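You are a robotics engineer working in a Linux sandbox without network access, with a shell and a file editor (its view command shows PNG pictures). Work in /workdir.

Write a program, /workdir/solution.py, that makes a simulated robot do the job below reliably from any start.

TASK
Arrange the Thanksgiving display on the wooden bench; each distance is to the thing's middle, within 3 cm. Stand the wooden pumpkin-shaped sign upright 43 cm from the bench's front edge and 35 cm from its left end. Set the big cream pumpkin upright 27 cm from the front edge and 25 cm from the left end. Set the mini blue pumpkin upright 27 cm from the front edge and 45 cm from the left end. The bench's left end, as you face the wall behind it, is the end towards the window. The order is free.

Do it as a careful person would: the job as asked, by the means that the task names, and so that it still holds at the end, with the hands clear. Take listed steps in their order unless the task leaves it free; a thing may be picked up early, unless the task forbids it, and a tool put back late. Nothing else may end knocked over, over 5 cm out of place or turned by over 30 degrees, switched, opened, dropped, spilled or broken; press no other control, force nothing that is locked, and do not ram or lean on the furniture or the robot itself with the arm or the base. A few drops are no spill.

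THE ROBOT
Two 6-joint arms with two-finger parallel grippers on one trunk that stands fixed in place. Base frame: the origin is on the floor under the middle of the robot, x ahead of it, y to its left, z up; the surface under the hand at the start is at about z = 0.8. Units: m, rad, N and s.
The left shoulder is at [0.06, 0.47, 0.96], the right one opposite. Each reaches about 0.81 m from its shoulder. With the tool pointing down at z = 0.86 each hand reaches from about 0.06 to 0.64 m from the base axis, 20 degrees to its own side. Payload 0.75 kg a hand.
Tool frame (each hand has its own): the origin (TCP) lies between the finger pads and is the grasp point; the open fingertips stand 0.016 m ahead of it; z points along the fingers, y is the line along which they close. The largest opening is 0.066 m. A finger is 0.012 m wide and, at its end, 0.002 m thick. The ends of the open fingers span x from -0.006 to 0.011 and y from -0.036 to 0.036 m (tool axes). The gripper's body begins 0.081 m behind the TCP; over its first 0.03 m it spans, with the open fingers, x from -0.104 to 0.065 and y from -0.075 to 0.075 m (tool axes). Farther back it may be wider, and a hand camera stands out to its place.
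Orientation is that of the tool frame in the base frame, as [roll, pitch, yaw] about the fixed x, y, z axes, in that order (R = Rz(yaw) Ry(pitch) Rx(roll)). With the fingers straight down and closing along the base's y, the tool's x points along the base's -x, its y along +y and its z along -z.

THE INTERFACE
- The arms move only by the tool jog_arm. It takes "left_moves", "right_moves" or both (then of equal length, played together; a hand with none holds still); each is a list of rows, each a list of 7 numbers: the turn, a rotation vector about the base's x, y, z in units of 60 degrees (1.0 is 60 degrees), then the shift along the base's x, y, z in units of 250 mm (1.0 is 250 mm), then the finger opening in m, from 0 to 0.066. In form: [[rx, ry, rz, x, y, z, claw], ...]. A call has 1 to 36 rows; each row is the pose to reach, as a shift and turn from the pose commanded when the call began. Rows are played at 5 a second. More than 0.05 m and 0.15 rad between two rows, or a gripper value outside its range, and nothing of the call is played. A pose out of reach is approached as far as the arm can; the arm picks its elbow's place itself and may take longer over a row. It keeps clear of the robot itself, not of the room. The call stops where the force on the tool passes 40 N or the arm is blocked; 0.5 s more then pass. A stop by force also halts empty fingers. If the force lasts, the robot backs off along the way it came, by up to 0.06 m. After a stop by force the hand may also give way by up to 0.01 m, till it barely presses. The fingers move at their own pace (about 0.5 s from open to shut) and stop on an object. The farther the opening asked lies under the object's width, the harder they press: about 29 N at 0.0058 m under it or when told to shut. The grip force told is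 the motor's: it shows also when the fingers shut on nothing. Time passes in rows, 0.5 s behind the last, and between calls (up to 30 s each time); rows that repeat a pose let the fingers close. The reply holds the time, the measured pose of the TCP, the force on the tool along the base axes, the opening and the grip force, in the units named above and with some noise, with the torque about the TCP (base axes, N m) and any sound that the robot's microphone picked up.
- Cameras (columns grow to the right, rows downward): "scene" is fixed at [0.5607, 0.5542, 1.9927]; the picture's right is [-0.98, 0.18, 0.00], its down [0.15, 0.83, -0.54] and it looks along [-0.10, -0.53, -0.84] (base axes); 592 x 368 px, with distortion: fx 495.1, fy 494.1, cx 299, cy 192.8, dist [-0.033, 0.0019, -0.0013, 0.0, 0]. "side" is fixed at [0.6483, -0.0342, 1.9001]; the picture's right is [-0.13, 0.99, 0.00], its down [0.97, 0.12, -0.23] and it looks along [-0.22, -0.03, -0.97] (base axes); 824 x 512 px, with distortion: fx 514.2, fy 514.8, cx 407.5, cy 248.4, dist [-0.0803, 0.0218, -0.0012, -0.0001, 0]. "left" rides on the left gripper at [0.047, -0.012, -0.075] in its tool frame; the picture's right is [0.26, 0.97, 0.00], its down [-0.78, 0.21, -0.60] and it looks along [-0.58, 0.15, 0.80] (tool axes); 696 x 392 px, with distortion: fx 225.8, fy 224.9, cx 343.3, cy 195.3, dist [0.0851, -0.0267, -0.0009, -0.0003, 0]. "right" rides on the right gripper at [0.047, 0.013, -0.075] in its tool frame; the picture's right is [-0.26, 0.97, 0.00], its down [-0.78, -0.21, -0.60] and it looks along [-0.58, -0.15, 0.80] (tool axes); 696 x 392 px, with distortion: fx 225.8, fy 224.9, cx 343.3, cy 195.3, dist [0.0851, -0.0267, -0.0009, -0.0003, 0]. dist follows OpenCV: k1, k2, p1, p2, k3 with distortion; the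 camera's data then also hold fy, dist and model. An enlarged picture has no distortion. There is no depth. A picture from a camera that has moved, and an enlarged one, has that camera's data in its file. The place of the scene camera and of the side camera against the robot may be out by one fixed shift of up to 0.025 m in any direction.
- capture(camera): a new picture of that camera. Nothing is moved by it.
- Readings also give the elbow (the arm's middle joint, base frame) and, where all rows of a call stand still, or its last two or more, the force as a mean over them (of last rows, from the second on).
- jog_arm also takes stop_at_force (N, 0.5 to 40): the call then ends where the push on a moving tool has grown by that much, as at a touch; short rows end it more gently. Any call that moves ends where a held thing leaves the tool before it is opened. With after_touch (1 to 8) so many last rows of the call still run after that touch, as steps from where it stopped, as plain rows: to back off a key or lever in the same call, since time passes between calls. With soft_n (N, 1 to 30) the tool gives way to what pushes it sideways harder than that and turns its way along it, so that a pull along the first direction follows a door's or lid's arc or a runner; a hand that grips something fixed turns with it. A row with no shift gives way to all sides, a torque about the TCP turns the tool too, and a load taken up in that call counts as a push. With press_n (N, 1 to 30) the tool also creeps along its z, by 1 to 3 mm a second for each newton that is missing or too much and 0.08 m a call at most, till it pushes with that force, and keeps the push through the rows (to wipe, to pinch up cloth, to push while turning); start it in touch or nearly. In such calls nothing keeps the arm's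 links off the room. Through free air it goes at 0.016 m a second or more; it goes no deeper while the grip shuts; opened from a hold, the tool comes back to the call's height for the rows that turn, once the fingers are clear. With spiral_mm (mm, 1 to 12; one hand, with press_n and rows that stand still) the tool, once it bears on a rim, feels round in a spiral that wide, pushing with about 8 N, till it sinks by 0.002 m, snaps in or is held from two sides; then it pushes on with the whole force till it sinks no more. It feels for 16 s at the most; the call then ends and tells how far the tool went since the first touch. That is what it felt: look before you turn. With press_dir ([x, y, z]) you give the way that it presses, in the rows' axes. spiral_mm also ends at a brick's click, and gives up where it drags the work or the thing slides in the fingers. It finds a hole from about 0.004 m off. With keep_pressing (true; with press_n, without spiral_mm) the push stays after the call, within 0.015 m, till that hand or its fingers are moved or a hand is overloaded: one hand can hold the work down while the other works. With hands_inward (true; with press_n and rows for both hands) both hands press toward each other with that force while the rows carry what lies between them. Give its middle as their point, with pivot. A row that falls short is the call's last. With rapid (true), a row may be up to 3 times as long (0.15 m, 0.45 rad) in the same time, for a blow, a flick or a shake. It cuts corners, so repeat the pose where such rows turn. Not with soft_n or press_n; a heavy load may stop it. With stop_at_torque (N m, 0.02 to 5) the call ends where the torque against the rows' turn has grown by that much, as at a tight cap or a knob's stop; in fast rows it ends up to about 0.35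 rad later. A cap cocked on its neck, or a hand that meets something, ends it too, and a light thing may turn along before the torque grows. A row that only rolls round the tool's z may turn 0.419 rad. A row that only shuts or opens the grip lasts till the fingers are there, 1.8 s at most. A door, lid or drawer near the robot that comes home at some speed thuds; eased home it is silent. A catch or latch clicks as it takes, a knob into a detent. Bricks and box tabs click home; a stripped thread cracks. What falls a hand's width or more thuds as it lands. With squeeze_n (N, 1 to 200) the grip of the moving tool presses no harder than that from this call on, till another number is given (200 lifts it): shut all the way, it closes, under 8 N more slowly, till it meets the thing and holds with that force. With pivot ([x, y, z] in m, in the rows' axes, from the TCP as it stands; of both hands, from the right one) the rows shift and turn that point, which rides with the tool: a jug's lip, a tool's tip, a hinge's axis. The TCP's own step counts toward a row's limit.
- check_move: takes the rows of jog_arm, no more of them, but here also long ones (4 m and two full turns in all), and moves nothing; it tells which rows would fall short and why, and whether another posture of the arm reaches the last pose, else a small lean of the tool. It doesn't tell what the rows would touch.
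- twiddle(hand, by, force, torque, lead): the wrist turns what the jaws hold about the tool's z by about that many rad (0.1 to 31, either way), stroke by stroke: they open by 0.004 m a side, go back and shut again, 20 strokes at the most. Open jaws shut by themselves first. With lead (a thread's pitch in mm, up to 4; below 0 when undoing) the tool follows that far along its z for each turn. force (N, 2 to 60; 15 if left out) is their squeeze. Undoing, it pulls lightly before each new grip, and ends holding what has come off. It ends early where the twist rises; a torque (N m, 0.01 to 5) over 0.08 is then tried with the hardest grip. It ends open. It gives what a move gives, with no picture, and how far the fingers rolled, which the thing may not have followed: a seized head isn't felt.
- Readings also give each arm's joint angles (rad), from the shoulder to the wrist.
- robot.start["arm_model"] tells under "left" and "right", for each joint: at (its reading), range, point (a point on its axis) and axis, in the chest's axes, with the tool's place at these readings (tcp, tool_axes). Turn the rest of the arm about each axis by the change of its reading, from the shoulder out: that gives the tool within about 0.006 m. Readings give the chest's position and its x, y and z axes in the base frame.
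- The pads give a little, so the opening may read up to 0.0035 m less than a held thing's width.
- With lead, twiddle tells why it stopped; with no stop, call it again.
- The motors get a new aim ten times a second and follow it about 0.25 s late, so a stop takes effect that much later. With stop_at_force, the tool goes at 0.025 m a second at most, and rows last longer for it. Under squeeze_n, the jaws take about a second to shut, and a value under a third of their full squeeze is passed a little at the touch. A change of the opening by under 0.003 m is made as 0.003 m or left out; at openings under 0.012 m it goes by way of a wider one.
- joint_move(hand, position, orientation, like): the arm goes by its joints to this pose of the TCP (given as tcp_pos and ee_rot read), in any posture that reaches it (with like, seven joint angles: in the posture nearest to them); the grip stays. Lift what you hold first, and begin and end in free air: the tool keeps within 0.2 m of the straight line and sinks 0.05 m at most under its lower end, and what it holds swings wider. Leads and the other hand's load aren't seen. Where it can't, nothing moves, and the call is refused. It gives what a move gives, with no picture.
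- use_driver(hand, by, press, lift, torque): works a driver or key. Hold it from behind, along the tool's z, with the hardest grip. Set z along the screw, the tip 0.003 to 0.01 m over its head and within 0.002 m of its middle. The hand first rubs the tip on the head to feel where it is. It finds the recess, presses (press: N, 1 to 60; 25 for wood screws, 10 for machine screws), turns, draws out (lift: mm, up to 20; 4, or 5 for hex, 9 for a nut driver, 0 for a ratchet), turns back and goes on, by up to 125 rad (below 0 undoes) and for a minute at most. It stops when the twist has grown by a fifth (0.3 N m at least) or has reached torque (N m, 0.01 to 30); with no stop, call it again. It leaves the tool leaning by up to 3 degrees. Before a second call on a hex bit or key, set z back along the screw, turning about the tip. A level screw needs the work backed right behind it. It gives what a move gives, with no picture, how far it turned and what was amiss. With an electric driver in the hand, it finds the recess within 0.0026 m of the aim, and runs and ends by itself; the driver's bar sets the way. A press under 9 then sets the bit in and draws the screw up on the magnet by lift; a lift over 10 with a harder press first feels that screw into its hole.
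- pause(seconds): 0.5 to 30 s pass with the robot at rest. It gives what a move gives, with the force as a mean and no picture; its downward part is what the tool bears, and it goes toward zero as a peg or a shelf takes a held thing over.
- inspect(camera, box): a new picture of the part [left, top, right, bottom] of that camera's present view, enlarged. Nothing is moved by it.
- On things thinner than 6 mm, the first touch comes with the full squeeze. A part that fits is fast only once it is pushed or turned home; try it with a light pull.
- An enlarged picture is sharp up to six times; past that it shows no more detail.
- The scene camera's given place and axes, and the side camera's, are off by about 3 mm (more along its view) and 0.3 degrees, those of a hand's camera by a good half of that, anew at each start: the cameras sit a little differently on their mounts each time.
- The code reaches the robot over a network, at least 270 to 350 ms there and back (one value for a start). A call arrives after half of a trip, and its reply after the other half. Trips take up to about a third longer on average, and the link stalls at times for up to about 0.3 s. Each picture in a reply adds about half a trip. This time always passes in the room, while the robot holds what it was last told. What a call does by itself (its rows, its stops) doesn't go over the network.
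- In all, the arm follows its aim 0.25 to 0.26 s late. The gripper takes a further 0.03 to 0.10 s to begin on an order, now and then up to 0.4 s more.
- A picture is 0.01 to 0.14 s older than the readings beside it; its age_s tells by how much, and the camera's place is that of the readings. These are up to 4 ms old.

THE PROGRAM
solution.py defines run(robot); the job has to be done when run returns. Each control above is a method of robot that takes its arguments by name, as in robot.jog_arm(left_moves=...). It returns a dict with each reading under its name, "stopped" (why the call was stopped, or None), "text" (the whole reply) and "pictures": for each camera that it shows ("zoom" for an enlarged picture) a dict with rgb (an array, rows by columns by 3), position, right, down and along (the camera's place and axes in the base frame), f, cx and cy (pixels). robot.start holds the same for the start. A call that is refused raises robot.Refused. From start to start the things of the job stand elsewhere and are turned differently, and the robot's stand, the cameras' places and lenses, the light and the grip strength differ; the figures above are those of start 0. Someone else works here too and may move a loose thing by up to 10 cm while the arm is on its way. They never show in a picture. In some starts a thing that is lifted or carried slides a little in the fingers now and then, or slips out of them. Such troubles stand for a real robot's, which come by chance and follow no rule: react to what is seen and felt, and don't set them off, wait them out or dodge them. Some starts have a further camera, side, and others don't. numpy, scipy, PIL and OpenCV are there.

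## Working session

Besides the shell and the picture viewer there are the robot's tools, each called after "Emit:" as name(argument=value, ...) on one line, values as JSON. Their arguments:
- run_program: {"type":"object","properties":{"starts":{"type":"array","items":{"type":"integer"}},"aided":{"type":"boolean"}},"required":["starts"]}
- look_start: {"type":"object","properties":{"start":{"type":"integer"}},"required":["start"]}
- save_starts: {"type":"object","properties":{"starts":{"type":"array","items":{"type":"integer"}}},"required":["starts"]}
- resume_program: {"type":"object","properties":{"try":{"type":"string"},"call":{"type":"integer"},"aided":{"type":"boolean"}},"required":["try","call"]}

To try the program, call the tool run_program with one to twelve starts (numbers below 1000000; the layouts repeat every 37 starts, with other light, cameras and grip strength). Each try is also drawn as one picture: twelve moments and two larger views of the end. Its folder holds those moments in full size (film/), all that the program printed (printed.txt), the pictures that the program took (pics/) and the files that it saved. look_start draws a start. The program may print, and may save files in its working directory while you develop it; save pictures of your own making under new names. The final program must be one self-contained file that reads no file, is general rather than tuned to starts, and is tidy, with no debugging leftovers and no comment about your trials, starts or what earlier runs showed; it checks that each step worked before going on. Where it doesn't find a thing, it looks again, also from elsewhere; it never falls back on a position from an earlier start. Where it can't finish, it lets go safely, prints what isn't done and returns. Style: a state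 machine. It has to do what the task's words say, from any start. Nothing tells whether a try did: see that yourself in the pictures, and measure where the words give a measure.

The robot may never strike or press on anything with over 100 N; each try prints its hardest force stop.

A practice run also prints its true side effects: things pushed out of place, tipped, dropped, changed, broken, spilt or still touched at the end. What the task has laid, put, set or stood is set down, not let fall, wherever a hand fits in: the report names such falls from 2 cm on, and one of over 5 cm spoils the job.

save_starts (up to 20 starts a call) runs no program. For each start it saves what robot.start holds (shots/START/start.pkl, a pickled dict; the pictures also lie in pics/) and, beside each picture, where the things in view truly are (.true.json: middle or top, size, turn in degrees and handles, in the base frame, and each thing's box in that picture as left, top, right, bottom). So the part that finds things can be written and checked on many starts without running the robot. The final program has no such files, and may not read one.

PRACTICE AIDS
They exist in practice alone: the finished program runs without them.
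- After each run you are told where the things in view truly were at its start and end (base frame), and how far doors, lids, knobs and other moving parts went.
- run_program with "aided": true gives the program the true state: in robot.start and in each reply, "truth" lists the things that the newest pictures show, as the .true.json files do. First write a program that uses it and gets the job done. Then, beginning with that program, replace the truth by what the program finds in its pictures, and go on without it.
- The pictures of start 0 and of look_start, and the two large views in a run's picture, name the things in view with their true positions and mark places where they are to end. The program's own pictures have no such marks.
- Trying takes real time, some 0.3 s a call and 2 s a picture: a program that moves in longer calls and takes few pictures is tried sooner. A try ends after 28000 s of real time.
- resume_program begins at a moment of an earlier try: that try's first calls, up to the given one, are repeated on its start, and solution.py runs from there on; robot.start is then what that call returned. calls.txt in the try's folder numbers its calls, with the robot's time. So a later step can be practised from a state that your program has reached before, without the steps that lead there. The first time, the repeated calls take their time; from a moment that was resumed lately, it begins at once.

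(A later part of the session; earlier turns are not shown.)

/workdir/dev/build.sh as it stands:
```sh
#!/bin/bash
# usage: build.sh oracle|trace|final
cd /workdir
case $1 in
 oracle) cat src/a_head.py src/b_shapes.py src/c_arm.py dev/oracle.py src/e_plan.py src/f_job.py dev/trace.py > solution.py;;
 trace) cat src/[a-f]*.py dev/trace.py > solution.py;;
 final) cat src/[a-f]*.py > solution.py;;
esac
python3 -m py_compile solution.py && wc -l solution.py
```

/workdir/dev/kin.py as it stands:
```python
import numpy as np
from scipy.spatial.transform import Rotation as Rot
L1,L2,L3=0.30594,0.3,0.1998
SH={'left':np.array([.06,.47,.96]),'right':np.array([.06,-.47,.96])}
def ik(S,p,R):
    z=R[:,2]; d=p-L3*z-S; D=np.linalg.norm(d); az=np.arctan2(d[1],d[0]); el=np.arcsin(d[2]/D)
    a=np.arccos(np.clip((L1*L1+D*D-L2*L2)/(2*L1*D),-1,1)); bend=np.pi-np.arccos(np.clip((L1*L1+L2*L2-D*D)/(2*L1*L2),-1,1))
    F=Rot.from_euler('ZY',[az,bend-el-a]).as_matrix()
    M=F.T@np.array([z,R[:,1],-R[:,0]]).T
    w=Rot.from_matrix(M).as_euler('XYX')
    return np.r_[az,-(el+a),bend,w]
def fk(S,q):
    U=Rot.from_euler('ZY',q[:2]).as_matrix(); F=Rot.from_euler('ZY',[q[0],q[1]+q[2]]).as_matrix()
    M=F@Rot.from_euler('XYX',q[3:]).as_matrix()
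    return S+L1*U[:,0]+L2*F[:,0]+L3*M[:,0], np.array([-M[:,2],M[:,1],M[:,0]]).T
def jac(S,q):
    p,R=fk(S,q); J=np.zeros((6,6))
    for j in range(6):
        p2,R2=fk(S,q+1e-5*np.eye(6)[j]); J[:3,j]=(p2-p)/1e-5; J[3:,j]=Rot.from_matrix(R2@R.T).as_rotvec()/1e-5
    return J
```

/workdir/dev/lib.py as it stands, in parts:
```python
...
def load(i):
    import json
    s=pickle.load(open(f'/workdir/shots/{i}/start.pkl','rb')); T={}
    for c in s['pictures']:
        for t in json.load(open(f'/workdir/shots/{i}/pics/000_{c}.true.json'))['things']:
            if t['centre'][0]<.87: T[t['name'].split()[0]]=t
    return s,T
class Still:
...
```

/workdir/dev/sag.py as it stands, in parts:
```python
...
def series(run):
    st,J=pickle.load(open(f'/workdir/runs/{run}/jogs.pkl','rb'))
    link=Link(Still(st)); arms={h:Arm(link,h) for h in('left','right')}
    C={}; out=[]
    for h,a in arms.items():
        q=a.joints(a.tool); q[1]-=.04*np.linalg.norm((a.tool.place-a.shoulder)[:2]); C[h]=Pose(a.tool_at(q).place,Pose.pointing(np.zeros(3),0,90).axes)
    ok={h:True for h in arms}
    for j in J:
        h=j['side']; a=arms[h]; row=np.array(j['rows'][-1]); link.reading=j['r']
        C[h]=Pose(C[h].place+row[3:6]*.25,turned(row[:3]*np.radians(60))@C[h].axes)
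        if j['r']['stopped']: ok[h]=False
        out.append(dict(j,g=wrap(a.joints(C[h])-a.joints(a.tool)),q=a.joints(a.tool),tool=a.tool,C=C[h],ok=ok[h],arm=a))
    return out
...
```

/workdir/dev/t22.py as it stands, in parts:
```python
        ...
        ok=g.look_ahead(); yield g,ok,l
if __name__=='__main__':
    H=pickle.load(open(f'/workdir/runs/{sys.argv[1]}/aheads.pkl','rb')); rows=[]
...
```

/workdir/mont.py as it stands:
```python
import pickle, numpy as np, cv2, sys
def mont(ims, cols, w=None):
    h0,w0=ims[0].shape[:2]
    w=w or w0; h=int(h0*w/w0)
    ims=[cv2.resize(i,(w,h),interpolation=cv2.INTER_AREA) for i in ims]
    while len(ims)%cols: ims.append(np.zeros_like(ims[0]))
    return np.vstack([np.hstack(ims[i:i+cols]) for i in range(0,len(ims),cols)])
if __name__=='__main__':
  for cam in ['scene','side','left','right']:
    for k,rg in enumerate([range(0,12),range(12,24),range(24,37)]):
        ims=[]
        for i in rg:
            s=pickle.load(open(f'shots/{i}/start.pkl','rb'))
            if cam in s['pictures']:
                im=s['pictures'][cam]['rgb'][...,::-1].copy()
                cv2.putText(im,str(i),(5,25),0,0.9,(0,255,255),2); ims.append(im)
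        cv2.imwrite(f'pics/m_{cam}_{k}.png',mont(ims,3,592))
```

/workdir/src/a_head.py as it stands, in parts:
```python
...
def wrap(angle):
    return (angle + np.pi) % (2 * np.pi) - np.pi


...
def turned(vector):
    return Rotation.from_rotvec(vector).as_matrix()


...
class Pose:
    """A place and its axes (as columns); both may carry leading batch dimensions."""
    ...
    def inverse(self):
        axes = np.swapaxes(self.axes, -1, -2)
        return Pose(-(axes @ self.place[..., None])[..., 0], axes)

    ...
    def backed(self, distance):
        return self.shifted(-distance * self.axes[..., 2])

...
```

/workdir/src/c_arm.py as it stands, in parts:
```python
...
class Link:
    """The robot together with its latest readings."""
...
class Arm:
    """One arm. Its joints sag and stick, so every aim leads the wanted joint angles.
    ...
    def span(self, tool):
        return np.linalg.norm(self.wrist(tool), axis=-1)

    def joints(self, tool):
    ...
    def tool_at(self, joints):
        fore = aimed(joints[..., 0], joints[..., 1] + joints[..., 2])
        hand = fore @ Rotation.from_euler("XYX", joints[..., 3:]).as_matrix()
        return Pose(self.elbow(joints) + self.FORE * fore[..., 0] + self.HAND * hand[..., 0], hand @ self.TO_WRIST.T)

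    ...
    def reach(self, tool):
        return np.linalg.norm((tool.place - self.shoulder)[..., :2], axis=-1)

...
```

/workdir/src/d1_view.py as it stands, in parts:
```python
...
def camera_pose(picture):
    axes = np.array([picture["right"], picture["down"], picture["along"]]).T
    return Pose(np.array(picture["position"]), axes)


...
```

```bash
cd /workdir && dev/build.sh trace && python3 dev/trips.py 031; cat dev/stops.py | head -40
```

```text
1571 solution.py
4001 R6 15cm | R5 11cm | R26 29cm | R8 32cm
4004 L7 21cm | R12 10cm | L16 25cm | R6 24cm
4007 R4 4cm | L7 26cm | R21 34cm | L11 12cm | R7 23cm
4010 L9 11cm | R24 10cm | L11 13cm | R5 13cm
4013 L5 11cm | R10 11cm | L18 7cm | R5 12cm
4016 L8 24cm | R12 17cm | L4 5cm | L18 28cm | R6 20cm
4019 no carry(4) | no carry(2) | L6 18cm | R16 22cm | L17 19cm | R6 18cm
4022 L7 24cm | R17 25cm | L20 25cm | turned back | R8 27cm
4025 L7 23cm | R10 16cm | L13 17cm | R6 18cm
4028 L6 23cm | R10 17cm | L12 15cm | R7 20cm
4031 L7 8cm | R22 4cm | R8 3cm | L14 4cm | R5 11cm
4034 L9 24cm | R19 32cm | L24 22cm | R7 23cm
from lib import *
from collections import Counter
# force stops by state, span and direction:  stops.py PREFIX...
rows=[]
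for pre in sys.argv[1:]:
  for d in sorted(glob.glob(f'/workdir/runs/{pre}*')):
    try: start,J=pickle.load(open(d+'/jogs.pkl','rb'))
    except Exception as e: continue
    prev=start
    for j in J:
        link=Link(Still(prev)); a=Arm(link,j['side']); R=np.array(j['rows']); t=a.tool
        end=Pose(t.place+R[-1,3:6]*.25,turned(R[-1,:3]*np.radians(60))@t.axes)
        s0=np.linalg.norm(a.wrist(t)); s1=np.linalg.norm(a.wrist(end))
        st=j['r']['stopped'] or ''
        loaded=j['tag'] in('lift','carry','level','set_down') and j['thing'] and j['thing'].split()[0]
        rows.append((d.split('/')[-1],j['n'],j['tag'],j['side'],loaded or '-',s0,s1,'passed' in st,st))
        prev=j['r']
print(len(rows),Counter((r[2],r[4]) for r in rows if r[7]))
print(Counter(r[8][:80].split('):')[-1] for r in rows if r[8] and not r[7]))
for load in('wooden','cream','-'):
  for name,test in(('in',lambda r:r[6]<r[5]-.002),('out',lambda r:r[6]>r[5]+.002),('flat',lambda r:abs(r[6]-r[5])<=.002)):
    o=''
    for lo,hi in zip([.4,.48,.5,.52,.535,.55,.565],[.48,.5,.52,.535,.55,.565,.61]):
        s=[r for r in rows if r[4]==load and test(r) and lo<=max(r[5],r[6])<hi]
        o+=f' {lo}:{sum(r[7] for r in s)}/{len(s)}'
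    print(load,name,o)
print(Counter((r[0],r[3]) for r in rows if r[7]))
```

Emit:
run_program(starts=[4010,4013,4031,4015], aided=true)

```text
start 4010: the program ran to its end; ended at 419 s after 252 calls; force stops 1, the hardest at 40 N; side effects: none; picture: runs/032_start4010/film.png
truly, at the start (base frame, m): wooden pumpkin sign middle [0.587, -0.065, 0.922], turned 0.0 degrees; decorating bench middle [0.666, -0.59, 0.4], turned 0.0 degrees; cream pumpkin middle [0.359, 0.141, 0.856], turned 107.0 degrees; mini pumpkin middle [0.35, -0.075, 0.83], turned -5.0 degrees
truly, at the end (base frame, m): wooden pumpkin sign middle [0.627, 0.07, 0.922], turned 17.0 degrees; decorating bench middle [0.666, -0.59, 0.4], turned 0.0 degrees; cream pumpkin middle [0.472, 0.169, 0.856], turned 100.0 degrees; mini pumpkin middle [0.472, -0.031, 0.83], turned 3.0 degrees
truly, parts that move: middle bench drawer slides from 0 (shut) to 360 (open) mm: 0 at the start, 0 to 0 on the way, 0 at the end
                                                                                                                                                                                                                                                                                                                                                                                                                                                                                                                                                                                                                                                                                                                                                                                                                                                                                                                                                                                                                                                                                                                                                                                                                                                                                                                                                                                                              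                                                                                                                                                                                                                                                                                                                                                                                                                                                                                                                                                                                                                                                                                                                                                                                                                                                                                                                                                                                                                                                                                                              
END cream [ 2 -1] t0 wooden [-3  0] t1 mini [ 2 -1] t0 tries [1, 2, 1]

start 4013: the program ran to its end; ended at 455 s after 278 calls; force stops 2, the hardest at 40 N; side effects: none; picture: runs/032_start4013/film.png
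truly, at the start (base frame, m): wooden pumpkin sign middle [0.604, -0.139, 0.922], turned 0.0 degrees; decorating bench middle [0.666, -0.64, 0.4], turned 0.0 degrees; cream pumpkin middle [0.357, 0.041, 0.856], turned -34.0 degrees; mini pumpkin middle [0.355, -0.096, 0.83], turned -21.0 degrees; tall foam gourd middle [0.35, -1.0, 0.869], turned 0.0 degrees
truly, at the end (base frame, m): wooden pumpkin sign middle [0.632, 0.011, 0.922], turned 14.0 degrees; decorating bench middle [0.666, -0.64, 0.4], turned 0.0 degrees; cream pumpkin middle [0.471, 0.118, 0.856], turned -9.0 degrees; mini pumpkin middle [0.472, -0.078, 0.83], turned -25.0 degrees
                                                                                                                                                                                                                                                                                                                                                                                                                                                                                                                                                                                                                                                                                                                                                                                                                                                                                                                                                                                                                                                                                                                                                                                                                                                                                                                                                                                                                                                                                                                                                                                                                                                                                                                                                                                                     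                                                                                                                                                                                                                                                                                                                                                                                                                                                                                                                                                                                                                                                                                                                         
END cream [ 1 -2] t0 wooden [ 2 -9] t1 mini [2 2] t0 tries [1, 2, 1]

start 4031: the program ran to its end; ended at 431 s after 254 calls; force stops 0; side effects: none; picture: runs/032_start4031/film.png
truly, at the start (base frame, m): wooden pumpkin sign middle [0.66, -0.085, 0.922], turned 0.0 degrees; decorating bench middle [0.666, -0.64, 0.4], turned 0.0 degrees; cream pumpkin middle [0.346, 0.117, 0.856], turned -68.0 degrees; mini pumpkin middle [0.367, -0.076, 0.83], turned -23.0 degrees
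truly, at the end (base frame, m): wooden pumpkin sign middle [0.629, 0.016, 0.922], turned 13.0 degrees; decorating bench middle [0.666, -0.64, 0.4], turned 0.0 degrees; cream pumpkin middle [0.467, 0.12, 0.856], turned -11.0 degrees; mini pumpkin middle [0.471, -0.079, 0.83], turned -42.0 degrees
                                                                                                                                                                                                                                                                                                                                                                                                                                                                                                                                                                                                                                                                                                                                                                                                                                                                                                                                                                                                                                                                                                                                                                                                                                                                                                                                                                                                                                                                                                                                                                                                                                                                                                                                                                                                                                                                                                                                                                                                                                                                                                                                                                                    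                                                                                                                                                                                                                                                                                                                                          
END cream [-3  0] t0 wooden [-1 -4] t1 mini [1 1] t0 tries [1, 2, 1]

start 4015: the program ran to its end; ended at 422 s after 230 calls; force stops 0; side effects: none; picture: runs/032_start4015/film.png
truly, at the start (base frame, m): wooden pumpkin sign middle [0.602, -0.142, 0.922], turned 0.0 degrees; decorating bench middle [0.666, -0.69, 0.4], turned 0.0 degrees; cream pumpkin middle [0.352, 0.053, 0.856], turned -89.0 degrees; mini pumpkin middle [0.362, -0.097, 0.83], turned 36.0 degrees; tall foam gourd middle [0.35, -1.05, 0.869], turned 0.0 degrees; middle bench drawer middle [0.407, -0.69, 0.669], slid to 0.0 (shut 0.0, open 0.36); left bench drawer middle [0.407, -0.077, 0.669], slid to 0.0 (shut 0.0, open 0.36)
truly, at the end (base frame, m): wooden pumpkin sign middle [0.63, -0.03, 0.922], turned 27.0 degrees; decorating bench middle [0.666, -0.69, 0.4], turned 0.0 degrees; cream pumpkin middle [0.469, 0.077, 0.856], turned -55.0 degrees; mini pumpkin middle [0.469, -0.128, 0.83], turned 37.0 degrees
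truly, parts that move: middle bench drawer slides from 0 (shut) to 360 (open) mm: 0 at the start, 0 to 0 on the way, 0 at the end; left bench drawer slides from 0 (shut) to 360 (open) mm: 0 at the start, 0 to 0 on the way, 0 at the end
                                                                                                                                                                                                                                                                                                                                                                                                                                                                                                                                                                                                                                                                                                                                                                                                                                                                                                                                                                                                                                                                                                                                                                                                                                                                                                                                                                                                                                                                                                                                                                                                                                                                                                                                                                                                                                                                                                                                                                                                                                                                                                                                                                                                                                                   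                                                                                                                                                                                                                                                                           
END cream [-1  7] t0 wooden [0 0] t1 mini [-1  2] t0 tries [3, 1, 1]
```

```bash
cd /workdir && python3 dev/sum.py 032 | cut -c1-220; for s in 4010 4013; do echo == $s; grep -n -B4 -A4 "passed its limit" runs/032_start$s/printed.txt | cut -c1-210; done; cd dev && python3 stops.py 028 029 032
```

```text
032_start4010 ['END cream [ 2 -1] t0 wooden [-3  0] t1 mini [ 2 -1] t0 tries [1, 2, 1]'] ['418s']
    cream left fin 63 az 23>3 rel -180 D 0.449 yaw -177 w9 F12  z 13..18 dz -1..2 tilt 6/6 sup 0.53 0.48 slid 8 n6 
    wooden right RELAY 32 az 33>48 rel 33 D 0.540 yaw 15 w22 F25  z 0..19 dz -1..2 tilt 2/1 sup 0.45 0.61 slid 4 n12  FORCE
    wooden left fin 26 az -25>-25 rel -42 D 0.530 yaw 17 w22 F18  z 12..17 dz 0..1 tilt 4/1 sup 0.48 0.53 slid 2 n9 
    mini right fin 54 az 20>30 rel 20 D 0.501 yaw 10 w57 F14  z 13..16 dz -2..0 tilt 1/0 sup 0.60 0.00 slid 3 n5 
032_start4013 ['END cream [ 1 -2] t0 wooden [ 2 -9] t1 mini [2 2] t0 tries [1, 2, 1]'] ['453s']
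    cream left fin 63 az -125>-100 rel -180 D 0.507 yaw 80 w12 F15  z 13..14 dz -1..0 tilt 1/0 sup 0.24 0.59 slid 3 n5 
    wooden right RELAY 32 az 32>47 rel 33 D 0.536 yaw 15 w22 F20  z 12..15 dz -2..2 tilt 2/1 sup 0.44 0.51 slid 3 n9 
    wooden left fin 20 az -26>-26 rel -40 D 0.548 yaw 14 w22 F30  z 0..39 dz -6..6 tilt 2/0 sup 0.48 0.42 slid 2 n18  MOVED FORCE
    mini right fin 63 az 0>-5 rel 0 D 0.511 yaw -5 w58 F17  z 12..15 dz 0..1 tilt 1/1 sup 0.65 0.45 slid 1 n5 
032_start4015 ['END cream [-1  7] t0 wooden [0 0] t1 mini [-1  2] t0 tries [3, 1, 1]'] ['421s']
    cream left fin 63 az 0>-25 rel 0 D 0.514 yaw -25 w0 F9   ENDS@take SLIP
    cream left fin 63 az -11>-26 rel -10 D 0.513 yaw -16 w0 F12   ENDS@take SLIP
    cream right fin 45 az 5>40 rel 0 D 0.529 yaw 40 w19 F17  z 12..16 dz -1..2 tilt 0/0 sup 0.48 0.35 slid 1 n5 
    wooden right fin 32 az 19>44 rel 20 D 0.549 yaw 24 w22 F31  z 12..17 dz -7..1 tilt 4/2 sup 0.42 0.32 slid 10 n11 
    mini right fin 54 az 0>0 rel 0 D 0.427 yaw 0 w56 F7  z 13..15 dz 0..0 tilt 1/1 sup 0.63 0.25 slid 2 n5 
032_start4031 ['END cream [-3  0] t0 wooden [-1 -4] t1 mini [1 1] t0 tries [1, 2, 1]'] ['430s']
    cream left fin 63 az -157>-102 rel 180 D 0.508 yaw 78 w12 F18  z 12..17 dz -2..1 tilt 3/3 sup 0.32 0.41 slid 1 n6 
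    wooden right RELAY 26 az 31>61 rel 31 D 0.560 yaw 30 w22 F22  z 8..17 dz -1..1 tilt 2/1 sup 0.42 0.55 slid 3 n14 
    wooden left fin 20 az -11>-26 rel -40 D 0.544 yaw 14 w22 F21  z 13..15 dz -1..1 tilt 4/1 sup 0.53 0.59 slid 2 n7 
    mini right fin 63 az 20>-0 rel 20 D 0.509 yaw -20 w55 F13  z 12..14 dz 0..1 tilt 1/0 sup 0.64 0.14 slid 1 n5 
== 4010
58-     ahead True 0.49 E [ 6 12  2] [-0.8  0.9 -2.6] est-true [ 5 11  0] yaw 1 z 0/0 tilt 0/1 off [-1.5  0.1 -1.8]
59-85 162s take R [ 0.576 -0.053  1.019] w22.0 F3 Fz0   
60-86 164s lift R [ 0.576 -0.052  1.026] w22.0 F19 Fz-2    [wooden [ 0.585 -0.065  0.929] y0 t2]
61-     load 0.51 0.70 E [ 8 15  4] [-0.8  1.3 -3.8] est-true [ 4 13  2] yaw -0 z 9/7 tilt 1/2 grip [ -8   2 221] slid 2 
62:90 168s carry R [ 0.562 -0.039  1.019] w22.0 F4 Fz-0 stopped in row 7 (right hand): the force on the tool passed its limit at 40 N (the reading   [wooden [ 0.572 -0.054  0.922] y2 t1]
63-     load 0.48 0.65 E [ 9 13  3] [-0.3  1.1 -4.3] est-true [ 5 10  1] yaw -1 z 1/0 tilt 1/0 grip [ -7   3 221] slid 3 
64-94 172s carry R [ 0.564 -0.041  1.024] w22.0 F25 Fz-9    [wooden [ 0.575 -0.055  0.927] y2 t1]
65-     load 0.49 0.67 E [ 9 12  3] [ 0.6  1.1 -4.2] est-true [ 6 11  1] yaw -1 z 7/6 tilt 1/1 grip [ -8   3 221] slid 3 
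66-98 176s carry R [ 0.562 -0.037  1.034] w22.0 F24 Fz-9    [wooden [ 0.574 -0.051  0.937] y3 t1]
== 4013
101-151 267s lift L [0.561 0.003 1.023] w22.1 F9 Fz-7    [wooden [ 0.566 -0.02   0.925] y13 t2]
102-     load 0.49 0.47 E [-7 -7  1] [-0.2 -2.8 -1.6] est-true [-3  6 -4] yaw -0 z -1/3 tilt 2/2 grip [-10   1 225] slid 2 
103-155 271s carry L [0.56  0.004 1.028] w22.1 F17 Fz-12    [wooden [ 0.568 -0.019  0.93 ] y15 t1]
104-     load 0.49 0.47 E [-8 -8  0] [ 0.4 -3.2 -1.4] est-true [-4  6 -5] yaw -1 z 4/9 tilt 1/1 grip [-10   1 224] slid 1 
105:159 275s carry L [0.562 0.006 1.029] w22.1 F1 Fz-1 stopped in row 5 (left hand): the force on the tool passed its limit at 40 N (the readings   [wooden [ 0.57  -0.017  0.931] y15 t2]
106-     load 0.51 0.46 E [ -7 -10  -1] [ 0.8 -3.3 -0.9] est-true [-4  5 -4] yaw -0 z 4/8 tilt 1/1 grip [-10   0 224] slid 2 
107:163 278s carry L [0.56  0.005 1.022] w22.1 F9 Fz1 stopped in row 5 (left hand): the force on the tool passed its limit at 40 N (the readings   [wooden [ 0.566 -0.017  0.923] y14 t1]
108-     load 0.48 0.48 E [ -7 -10  -1] [ 0.6 -3.3 -1.1] est-true [-3  5 -5] yaw -0 z -4/1 tilt 2/1 grip [-10   1 224] slid 1 
109-167 282s carry L [0.562 0.008 1.023] w22.1 F27 Fz-14    [wooden [ 0.568 -0.016  0.925] y15 t2]
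110-     load 0.49 0.48 E [-8 -9 -1] [ 0.7 -3.3 -1. ] est-true [-4  5 -6] yaw -1 z -2/4 tilt 2/2 grip [-10   0 224] slid 1 
111-171 286s carry L [0.575 0.016 1.035] w22.1 F20 Fz-18    [wooden [ 0.583 -0.008  0.938] y15 t2]
3259 Counter({('carry', 'wooden'): 5})
Counter({' the held thing left the tool; the commanded pose ': 7, ' the held thing left the tool; the commanded pose i': 4})
wooden in  0.4:0/29 0.48:0/14 0.5:0/7 0.52:1/10 0.535:1/15 0.55:0/5 0.565:1/8
wooden out  0.4:0/76 0.48:0/49 0.5:0/72 0.52:0/70 0.535:0/74 0.55:0/34 0.565:0/17
wooden flat  0.4:0/62 0.48:0/53 0.5:0/32 0.52:0/54 0.535:2/92 0.55:0/51 0.565:0/38
cream in  0.4:0/28 0.48:0/20 0.5:0/17 0.52:0/6 0.535:0/0 0.55:0/0 0.565:0/0
cream out  0.4:0/37 0.48:0/17 0.5:0/20 0.52:0/5 0.535:0/1 0.55:0/0 0.565:0/0
cream flat  0.4:0/78 0.48:0/46 0.5:0/37 0.52:0/2 0.535:0/4 0.55:0/0 0.565:0/0
- in  0.4:0/197 0.48:0/83 0.5:0/71 0.52:0/107 0.535:0/30 0.55:0/61 0.565:0/23
- out  0.4:0/181 0.48:0/124 0.5:0/93 0.52:0/118 0.535:0/42 0.55:0/56 0.565:0/2
- flat  0.4:0/239 0.48:0/57 0.5:0/73 0.52:0/48 0.535:0/32 0.55:0/11 0.565:0/19
Counter({('032_start4013', 'left'): 2, ('028_start3121', 'left'): 1, ('029_start3127', 'right'): 1, ('032_start4010', 'right'): 1})
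```

```bash
cd /workdir && cat > dev/hands.py <<'EOF'
"""Lists hand camera places of an untraced run, with the wrist span."""
from lib import *
import json,os
d=f'/workdir/runs/{sys.argv[1]}'
calls=[l.split() for l in open(d+'/calls.txt') if l.strip()]
fs=sorted(f for f in glob.glob(d+'/pics/*.json') if 'true' not in f and not os.path.basename(f).startswith('000'))
cs=[c for c in calls if c[3]!='jog_arm']; at={int(c[0]):f for c,f in zip(cs,fs)}
CAM={'left':Pose(np.array([.047,-.012,-.075]),np.array([[.26,.97,0],[-.78,.21,-.6],[-.58,.15,.8]]).T),'right':Pose(np.array([.047,.013,-.075]),np.array([[-.26,.97,0],[-.78,-.21,-.6],[-.58,-.15,.8]]).T)}
t0=0; js=''
for c in calls:
    t=float(c[1])
    if c[3]=='jog_arm': js+=f' j{t-t0:.1f}'
    else:
        f=at[int(c[0])]; side=f.split('_')[-1][:-5]
        if side in CAM and int(sys.argv[2])<=int(c[0])<=int(sys.argv[3]):
            tool=camera_pose(json.load(open(f)))@CAM[side].inverse(); sh=np.array([.06,.47*(1 if side=='left' else -1),.96])
            print(c[0],os.path.basename(f)[:-5],js,np.round(tool.place*1e3).astype(int),f'span {np.linalg.norm(tool.backed(.2).place-sh):.3f} pitch {np.degrees(np.arcsin(-tool.axes[2,2])):.0f} az {np.degrees(np.arctan2(tool.axes[1,2],tool.axes[0,2])):.0f}')
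        if side in CAM: js=''
    t0=t
EOF
cd dev && python3 hands.py 031_start4031 85 330
```

```text
85 098_right  j1.6 j3.6 j4.2 j3.3 j7.0 j6.9 j7.7 j2.5 [ 577 -101 1062] span 0.499 pitch 27 az 25
87 100_right  j2.9 [ 605  -81 1042] span 0.521 pitch 26 az 25
89 102_right  j2.5 [ 622  -75 1033] span 0.533 pitch 25 az 26
91 105_right  j2.8 [ 643  -65 1023] span 0.545 pitch 23 az 28
97 112_right  j2.2 j2.4 j2.1 j2.8 j2.5 [ 645  -64 1032] span 0.552 pitch 24 az 28
101 116_right  j2.5 [ 642  -57 1043] span 0.555 pitch 23 az 27
105 120_right  j3.0 [ 638  -50 1036] span 0.552 pitch 23 az 34
109 124_right  j2.7 [ 631  -41 1032] span 0.549 pitch 22 az 38
113 128_right  j2.6 [ 624  -30 1041] span 0.553 pitch 22 az 41
117 132_right  j2.7 [ 608  -15 1025] span 0.545 pitch 21 az 43
121 136_right  j2.4 [ 616  -21 1039] span 0.548 pitch 20 az 43
125 140_right  j1.8 [ 610  -17 1029] span 0.545 pitch 21 az 44
129 144_right  j2.2 [ 614  -16 1046] span 0.550 pitch 19 az 44
133 148_right  j1.8 [ 611  -20 1026] span 0.542 pitch 20 az 45
137 152_right  j2.2 [ 610  -16 1033] span 0.542 pitch 19 az 44
141 156_right  j1.8 [ 605  -12 1030] span 0.541 pitch 19 az 45
145 160_right  j2.2 [ 609  -15 1028] span 0.539 pitch 18 az 45
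149 164_right  j2.7 [ 607  -12 1029] span 0.539 pitch 18 az 45
153 168_right  j1.6 [ 606  -12 1027] span 0.539 pitch 18 az 45
157 172_right  j2.4 [ 606  -11 1030] span 0.536 pitch 16 az 46
161 176_right  j1.7 [ 602  -10 1025] span 0.533 pitch 16 az 46
165 180_right  j2.5 [ 608  -17 1027] span 0.533 pitch 15 az 46
169 184_right  j1.8 [ 604  -13 1028] span 0.533 pitch 15 az 46
173 188_right  j2.2 [ 605  -13 1031] span 0.531 pitch 13 az 46
177 192_right  j3.4 [ 594  -16 1028] span 0.518 pitch 12 az 45
181 196_right  j3.4 [ 594  -18 1028] span 0.517 pitch 11 az 46
200 217_right  j1.7 j3.4 j4.1 j2.1 j4.8 j6.1 j3.8 j2.5 [ 549  -95 1067] span 0.484 pitch 26 az 51
202 219_right  j3.3 [ 565  -67 1038] span 0.504 pitch 27 az 53
204 221_right  j2.5 [ 578  -50 1027] span 0.519 pitch 27 az 52
206 223_right  j2.8 [ 590  -32 1019] span 0.534 pitch 26 az 52
209 227_right  j3.2 j2.5 [ 589  -32 1027] span 0.537 pitch 27 az 52
213 231_right  j2.6 [ 582  -26 1023] span 0.531 pitch 26 az 51
217 235_right  j2.5 [ 582  -24 1028] span 0.532 pitch 25 az 51
221 239_right  j1.8 [ 579  -24 1025] span 0.531 pitch 26 az 52
225 243_right  j2.1 [ 577  -21 1022] span 0.528 pitch 25 az 52
229 247_right  j2.2 [ 577  -24 1021] span 0.527 pitch 25 az 52
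233 251_right  j2.7 [ 574  -22 1071] span 0.531 pitch 21 az 52
237 255_right  j4.7 [ 586   -4 1087] span 0.553 pitch 20 az 52
258 277_left  j3.3 j3.3 j3.1 j4.1 j2.0 j7.2 j5.1 j4.7 j4.6 j2.8 [ 508   14 1055] span 0.495 pitch 20 az -26
260 279_left  j3.4 [ 557   15 1041] span 0.530 pitch 24 az -23
262 281_left  j2.6 [ 578    2 1030] span 0.549 pitch 24 az -24
264 283_left  j2.8 [ 597   -8 1021] span 0.566 pitch 24 az -25
268 287_left  j2.2 j2.9 j2.4 [ 598  -11 1026] span 0.574 pitch 26 az -24
272 291_left  j2.5 [ 597   -8 1020] span 0.571 pitch 25 az -21
276 295_left  j2.7 [ 601   -7 1023] span 0.571 pitch 24 az -22
280 299_left  j2.3 [ 599   -8 1031] span 0.574 pitch 24 az -21
284 303_left  j1.8 [ 603    1 1025] span 0.573 pitch 25 az -20
288 307_left  j1.9 [ 599   -5 1025] span 0.571 pitch 24 az -20
292 311_left  j2.2 [ 605    1 1032] span 0.575 pitch 24 az -19
296 315_left  j1.7 [ 603    1 1031] span 0.575 pitch 25 az -18
300 319_left  j2.2 [ 609   11 1030] span 0.575 pitch 24 az -16
304 323_left  j2.5 [ 615   21 1033] span 0.575 pitch 23 az -13
308 327_left  j2.6 [ 616   33 1035] span 0.576 pitch 24 az -9
312 331_left  j2.5 [ 624   43 1039] span 0.579 pitch 22 az -6
316 335_left  j2.4 [ 625   43 1025] span 0.580 pitch 24 az -6
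321 340_left  j2.4 j2.3 [ 624   42 1019] span 0.578 pitch 24 az -6
```

```bash
cd /workdir/dev && cat lib.py | head -50; echo ----; cat lagfit.py; echo ----; cat sysid.py | head -40
```

```text
import sys,time,pickle,glob,numpy as np,cv2
sys.path.insert(0,'/workdir'); sys.path.insert(0,'/workdir/dev')
import geo
from mont import mont
for f in sorted(glob.glob('/workdir/src/[a-f]*.py')): exec(compile(open(f).read(),f,'exec'))
np.set_printoptions(precision=1,suppress=True,linewidth=220)
KEY={'cream':90,'mini':30,'wooden':0}
NAME={n.split()[0]:n for n in PLACES}
def truth_pose(t):
    k=t['name'].split()[0]; yaw=np.radians(t['yaw']+KEY[k]); P=Pose.standing(t['centre'][0],t['centre'][1],yaw)
    return P.shifted(P.axes@[0,.013,0]) if k=='wooden' else P
def load(i):
    import json
    s=pickle.load(open(f'/workdir/shots/{i}/start.pkl','rb')); T={}
    for c in s['pictures']:
        for t in json.load(open(f'/workdir/shots/{i}/pics/000_{c}.true.json'))['things']:
            if t['centre'][0]<.87: T[t['name'].split()[0]]=t
    return s,T
class Still:
    def __init__(s,r): s.start=r
def mkview(pic,cam,reading,wood=None):
    link=Link(Still(reading)); arms={h:Arm(link,h) for h in ('left','right')}
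    if cam in arms:
        v=View(pic,Unknown(camera_pose(pic),.008,3,arms[cam].tool.place)); v.hide_fingers(arms[cam].tool.inverse()@camera_pose(pic),arms[cam].opening)
    else:
        v=View(pic,Unknown(camera_pose(pic),.012,.3))
        for a in arms.values(): v.hide_arm(a)
    v.wood=v.wood_colour() if wood is None else wood; v.develop(v.wood); v.rgb=pic['rgb']; return v
def draw(v,outlines,centre=None,rad=None,size=300,text='',gain=1.5):
    im=np.clip(v.rgb[...,::-1]*float(gain),0,255).astype(np.uint8); im[v.free==0]=im[v.free==0]//2+np.uint8([40,0,40])
    if centre is None: k=size/im.shape[1]; o=np.zeros(2); sz=(size,int(im.shape[0]*k))
    else:
        c=v.project(centre[None])[0]; r=rad*v.scale(centre[None])[0]; k=size/(2*r); o=c-r; sz=(size,size)
    im=cv2.warpAffine(im,np.array([[k,0,-k*o[0]],[0,k,-k*o[1]]]),sz,flags=cv2.INTER_CUBIC)
    for ol in outlines:
        if ol.view is not v: continue
        for p,s in zip((v.project(ol.body.pose.outer(ol.points))-o)*k,ol.support()):
            cv2.circle(im,(int(p[0]*4),int(p[1]*4)),5,(0,int(255*s),int(255*(1-s))),-1,cv2.LINE_AA,2)
    cv2.putText(im,text,(3,14),0,.45,(0,255,255),1,cv2.LINE_AA); return im
STARTS=list(range(40))+list(range(1000,1010))+list(range(501010,501015))+list(range(901015,901020))
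----
import re,sys,numpy as np
np.set_printoptions(precision=1,suppress=True,linewidth=200)
rows=[]
for d in sys.argv[1:]:
    prev=None;g=0
    for l in open(f'/workdir/runs/{d}/printed.txt'):
        m=re.match(r'(\w+) (\w+) t .*err \[(.*?)\].*dq \[(.*?)\] eq \[(.*?)\]',l)
        if not m: continue
        err,dq,eq=[np.array(x.split(),float) for x in m.groups()[2:]]
        s=np.clip(dq/3,-1,1)
        if m[2]=='swing': g+=1; print(m[1],'swing',err,eq)
        if m[2]=='line': rows.append((g%2,s-prev,eq,err,dq))
        prev=s
for g in (1,0):
    A=np.array([r[1] for r in rows if r[0]==g]); E=np.array([r[2] for r in rows if r[0]==g]); X=np.array([r[3] for r in rows if r[0]==g]); Q=np.array([r[4] for r in rows if r[0]==g])
    d=(A*E).sum(0)/(A*A).sum(0); print('near' if g else 'far','excess',d,'rms',np.sqrt((E**2).mean(0)),'res',(E-A*d).std(0),'err',np.sqrt((X**2).mean(0)))
----
from kin import *
import pickle,cv2
np.set_printoptions(precision=3,suppress=True,linewidth=200)
W=280; ims=[]
for d in (0,5,11,14):
    log,st=pickle.load(open(f'../runs/007_start{d}/sysid.pkl','rb'))
    for h in ('left','right'):
        Ls=[l for l in log if l['h']==h]; S=SH[h]
        qc=np.array([ik(S,l['cp'],l['cR']) for l in Ls])
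        qm=np.array([ik(S,np.array(l['r'][h+'_tcp_pos']),Rot.from_euler('xyz',l['r'][h+'_ee_rot']).as_matrix()) for l in Ls])
        tau=np.array([jac(S,q).T@np.r_[l['r'][h+'_wrist_force'],l['r'][h+'_ft_torque']] for q,l in zip(qm,Ls)])
        e=qc-qm; dq=np.diff(qm,axis=0,prepend=qm[:1]); grp=np.arange(len(Ls))//10; k=np.arange(len(Ls))%10
        out=[]
        for j in range(6):
            ok=(abs(dq[:,j])>.008)&(k>0)&(k<9)
            A=np.c_[np.sign(dq[:,j]),np.eye(5)[grp]]; x=np.linalg.lstsq(A[ok],e[ok,j],rcond=None)[0]; r=e[ok,j]-A[ok]@x
            A2=np.c_[tau[:,j],np.eye(5)[grp]]; x2=np.linalg.lstsq(A2,e[:,j],rcond=None)[0]; r2=e[:,j]-A2@x2
            print(d,h,j,'f %.4f'%x[0],'b',x[1:],'res %.4f'%r.std(),' 1/kp %.4f res %.4f'%(x2[0],r2.std()),'creep',(e[k==9,j]-e[k==8,j]))
        print('   F max by group',[round(max(np.linalg.norm(l['r'][h+'_wrist_force']) for l,g in zip(Ls,grp) if g==i)) for i in range(5)], qm[5], Ls[5]['r'][h+'_joint angles'])
        if d==0 and h=='right':
            for i in range(10,30): print(dq[i],e[i],tau[i])
```

```bash
cd /workdir/dev && cat > torque.py <<'EOF'
from lib import *
np.set_printoptions(precision=3)
def jac(a,q):
    t=a.tool_at(q); J=[]
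    for i in range(6):
        d=np.zeros(6); d[i]=1e-5; u=a.tool_at(q+d)
        J.append(np.r_[u.place-t.place,Rotation.from_matrix(u.axes@t.axes.T).as_rotvec()]/1e-5)
    return np.array(J).T
def series(run,side):
    start,J=pickle.load(open(f'/workdir/runs/{run}/jogs.pkl','rb')); a=Arm(Link(Still(start)),side); cmd=a.tool; out=[]; seg=0; qp=a.joints(cmd)
    for j in J:
        if j['side']!=side: continue
        R=np.array(j['rows']); a=Arm(Link(Still(j['r'])),side)
        cmd=Pose(cmd.place+R[-1,3:6]*.25,turned(R[-1,:3]*np.radians(60))@cmd.axes)
        if j['r']['stopped']: cmd=a.tool; seg+=1
        q=a.joints(a.tool); w=np.r_[j['r'][side+'_wrist_force'],j['r'][side+'_ft_torque']]
        out.append(dict(n=j['n'],tag=j['tag'],thing=j['thing'],q=q,dq=q-qp,e=wrap(a.joints(cmd)-q),tau=jac(a,q).T@w,F=w[:3],seg=seg,span=a.span(a.tool),stop=bool(j['r']['stopped']),arm=a)); qp=q
    return out
if __name__=='__main__':
  for run in sys.argv[1:]:
    for side in('left','right'):
        S=[s for s in series(run,side) if s['seg']==0]; o=''
        if len(S)<15: continue
        for j in (0,1,2,4):
            e=np.array([s['e'][j] for s in S]); t=np.array([s['tau'][j] for s in S]); r=np.array([s['arm'].reach(s['arm'].tool) for s in S])
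            A=np.c_[e,r,np.ones(len(e))]; x=np.linalg.lstsq(A,t,rcond=None)[0]; o+=f' | j{j} k {x[0]:.0f} r {x[1]:.1f} c {x[2]:.1f} res {(t-A@x).std():.2f} sd {t.std():.2f}'
        print(run,side,len(S),o)
EOF
python3 torque.py 032_start4031 032_start4013 032_start4015 029_start3128; python3 - <<'EOF'
import sys; sys.argv=['x']; sys.path.insert(0,'/workdir/dev')
from torque import *
for run,side in(('032_start4031','right'),('032_start4013','left')):
  for s in series(run,side):
    if s['thing']=='wooden sign' and s['tag'] in('take','lift','carry'): print(s['n'],s['tag'],f"{s['span']:.3f}",'dq',np.round(s['dq'][[0,1,2,4]]*1e3),'e',np.round(s['e'][[0,1,2,4]]*1e3),'tau',np.round(s['tau'][[0,1,2,4]],1),'F',np.round(s['F']),'STOP'*s['stop'])
  print()
EOF
```

```text
032_start4031 left 53  | j0 k 15 r -0.5 c 0.3 res 0.91 sd 0.92 | j1 k -49 r 7.6 c -3.5 res 1.40 sd 1.89 | j2 k -22 r 1.6 c -0.2 res 2.45 sd 2.55 | j4 k -4 r 0.5 c -0.5 res 1.31 sd 1.31
032_start4031 right 48  | j0 k 1 r 0.5 c -0.1 res 0.99 sd 0.99 | j1 k -100 r 1.3 c -0.7 res 1.12 sd 2.51 | j2 k 3 r 7.0 c -3.2 res 2.27 sd 2.47 | j4 k -14 r 1.7 c -0.9 res 1.06 sd 1.15
032_start4013 left 39  | j0 k -1 r 0.7 c -0.3 res 0.67 sd 0.68 | j1 k -63 r 3.5 c -1.8 res 1.45 sd 1.80 | j2 k -44 r -3.0 c 2.9 res 1.93 sd 2.00 | j4 k 9 r -2.4 c 1.5 res 1.11 sd 1.15
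032_start4013 right 46  | j0 k 50 r -0.2 c 0.2 res 0.55 sd 0.56 | j1 k -196 r -8.8 c 2.8 res 1.31 sd 2.26 | j2 k -192 r -3.4 c 3.0 res 2.45 sd 2.80 | j4 k -43 r 3.4 c -1.6 res 1.16 sd 1.27
032_start4015 right 69  | j0 k -10 r -0.2 c 0.2 res 0.58 sd 0.58 | j1 k -104 r -0.8 c -0.4 res 1.32 sd 1.81 | j2 k -94 r -3.1 c 1.5 res 1.93 sd 2.06 | j4 k 0 r 0.1 c -0.3 res 1.14 sd 1.14
029_start3128 left 128  | j0 k -51 r 0.4 c -0.8 res 1.02 sd 1.06 | j1 k -107 r 5.7 c -2.6 res 1.19 sd 2.00 | j2 k -84 r -2.7 c 2.0 res 1.99 sd 2.25 | j4 k -35 r 4.2 c -2.1 res 1.23 sd 1.25
029_start3128 right 50  | j0 k 62 r 0.9 c 0.2 res 0.67 sd 0.69 | j1 k -138 r -4.8 c 0.5 res 1.26 sd 1.91 | j2 k -228 r -0.7 c 2.1 res 1.60 sd 2.19 | j4 k 43 r 0.8 c 0.4 res 0.88 sd 0.95
88 take 0.545 dq [ 5.  6. -5. -1.] e [  6. -14.  -8.   8.] tau [ 1.6  0.4 -2.5 -1.3] F [12. 11.  1.] 
89 take 0.545 dq [-1. -0.  2.  1.] e [  7. -14. -10.   7.] tau [ 1.4 -0.2 -1.2 -0.8] F [3. 5. 0.] 
90 lift 0.549 dq [ -1.  -1. -30.  37.] e [  8. -45.  -7.  -1.] tau [-0.7  6.9  5.8  2.3] F [ -5.  -5. -10.] 
94 carry 0.550 dq [  3.  -1. -10.  -5.] e [  7. -49.  -1.   1.] tau [ 2.   5.8  0.3 -0.9] F [16. 15. -6.] 
98 carry 0.551 dq [-41.  -2.  -4. -37.] e [ 10. -49.   1. -19.] tau [-1.5  5.9  2.   0.2] F [10.  4. -8.] 
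102 carry 0.549 dq [ 8. -0. 16.  4.] e [  6. -52.  -0. -32.] tau [0.6 5.4 2.4 0.9] F [ 6.  5. -6.] 
106 carry 0.550 dq [10. -2. -7. 20.] e [  4. -51.  -0. -36.] tau [0.8 6.1 4.1 1.7] F [-0.  1. -8.] 
110 carry 0.549 dq [13. -1.  1. 12.] e [  6. -54.   6. -36.] tau [-1.3  6.3  1.3 -0.1] F [15. 10. -6.] 
114 carry 0.549 dq [14. -2.  2. 40.] e [  8. -48. -11. -38.] tau [-0.   7.3  4.7  1.8] F [ 2.  1. -9.] 
118 carry 0.549 dq [ 27.  -0.   5. -25.] e [  6. -54.   1. -41.] tau [2.  5.6 5.  2.3] F [-7. -2. -8.] 
122 carry 0.550 dq [13. -2. -7. 26.] e [  7. -54.   6. -43.] tau [1.  5.7 3.6 1.5] F [ 1.  2. -7.] 
126 carry 0.549 dq [22. -1.  3. -8.] e [  6. -55.  14. -37.] tau [-1.2  4.4 -0.2 -0.7] F [15. 12. -4.] 
130 carry 0.549 dq [21. -1.  5. 16.] e [  5. -50.   8. -36.] tau [-2.   5.4  0.3 -1.1] F [15. 11. -6.] 
134 carry 0.553 dq [ 25.  10. -35.  26.] e [  3. -48.  13. -42.] tau [1.4 4.6 3.4 1.6] F [-2.  0. -6.] 
138 carry 0.552 dq [ -6.   9.  11. -11.] e [  7. -46.   3. -37.] tau [0.8 5.8 5.1 1.9] F [-6. -4. -9.] 

149 take 0.541 dq [-0.  7. -6.  4.] e [ -7.  -6. -17.  24.] tau [0.7 0.4 1.2 0.7] F [-3.  4. -1.] 
150 take 0.541 dq [ 1. -0. -2.  4.] e [ -8.  -6. -15.  19.] tau [ 0.9 -0.5  0.2  0.4] F [-1.  3.  0.] 
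151 lift 0.544 dq [  0.  -1. -20.  16.] e [ -8. -38. -21.  19.] tau [-0.3  4.8  2.1 -0.3] F [ 4. -4. -7.] 
155 carry 0.543 dq [-12.  -3.   4.  32.] e [ -6. -49. -24.  18.] tau [-2.1  8.8  3.8 -0.8] F [  6. -10. -12.] 
159 carry 0.543 dq [ 6. -1. -1. -5.] e [0. 0. 0. 0.] tau [ 0.3  0.6  0.3 -0.1] F [ 1.  0. -1.] STOP
163 carry 0.541 dq [  0.   0.  15. -14.] e [0. 0. 0. 0.] tau [-1.6 -0.2 -1.6 -1. ] F [ 4. -8.  1.] STOP
167 carry 0.541 dq [ 6. -4.  3. -5.] e [ -2. -70.  -2.   1.] tau [-2.6 11.1  3.  -2.5] F [ 15. -18. -14.] 
171 carry 0.544 dq [ 29.  -2. -25. -18.] e [ -1. -72.  -6.  -5.] tau [-1.1 12.8  6.9 -0.4] F [  6.  -6. -18.] 
175 carry 0.552 dq [ 24.  -0. -61.   2.] e [  1. -36. -11.  -3.] tau [0.5 8.2 6.4 1.5] F [ -3.   4. -13.] 
179 carry 0.558 dq [ -1.  52. -48.  25.] e [  0. -32.   4. -10.] tau [1.3 6.2 5.5 2. ] F [ -6.   7. -10.] 
183 carry 0.553 dq [ -2.  -1.  41. -32.] e [  1. -33.  -1.  -1.] tau [-1.   5.9  2.5 -0.6] F [ 5. -6. -8.] 
187 carry 0.558 dq [ 38.  13. -38. -16.] e [ -3. -26.  -3.  -3.] tau [2.8 5.9 7.1 3. ] F [-12.  16. -11.] 
191 carry 0.563 dq [ 27.  35. -48. -14.] e [ -1. -29.  -0.  -4.] tau [-0.6  4.1  1.3 -0.2] F [ 6. -7. -4.] 
```

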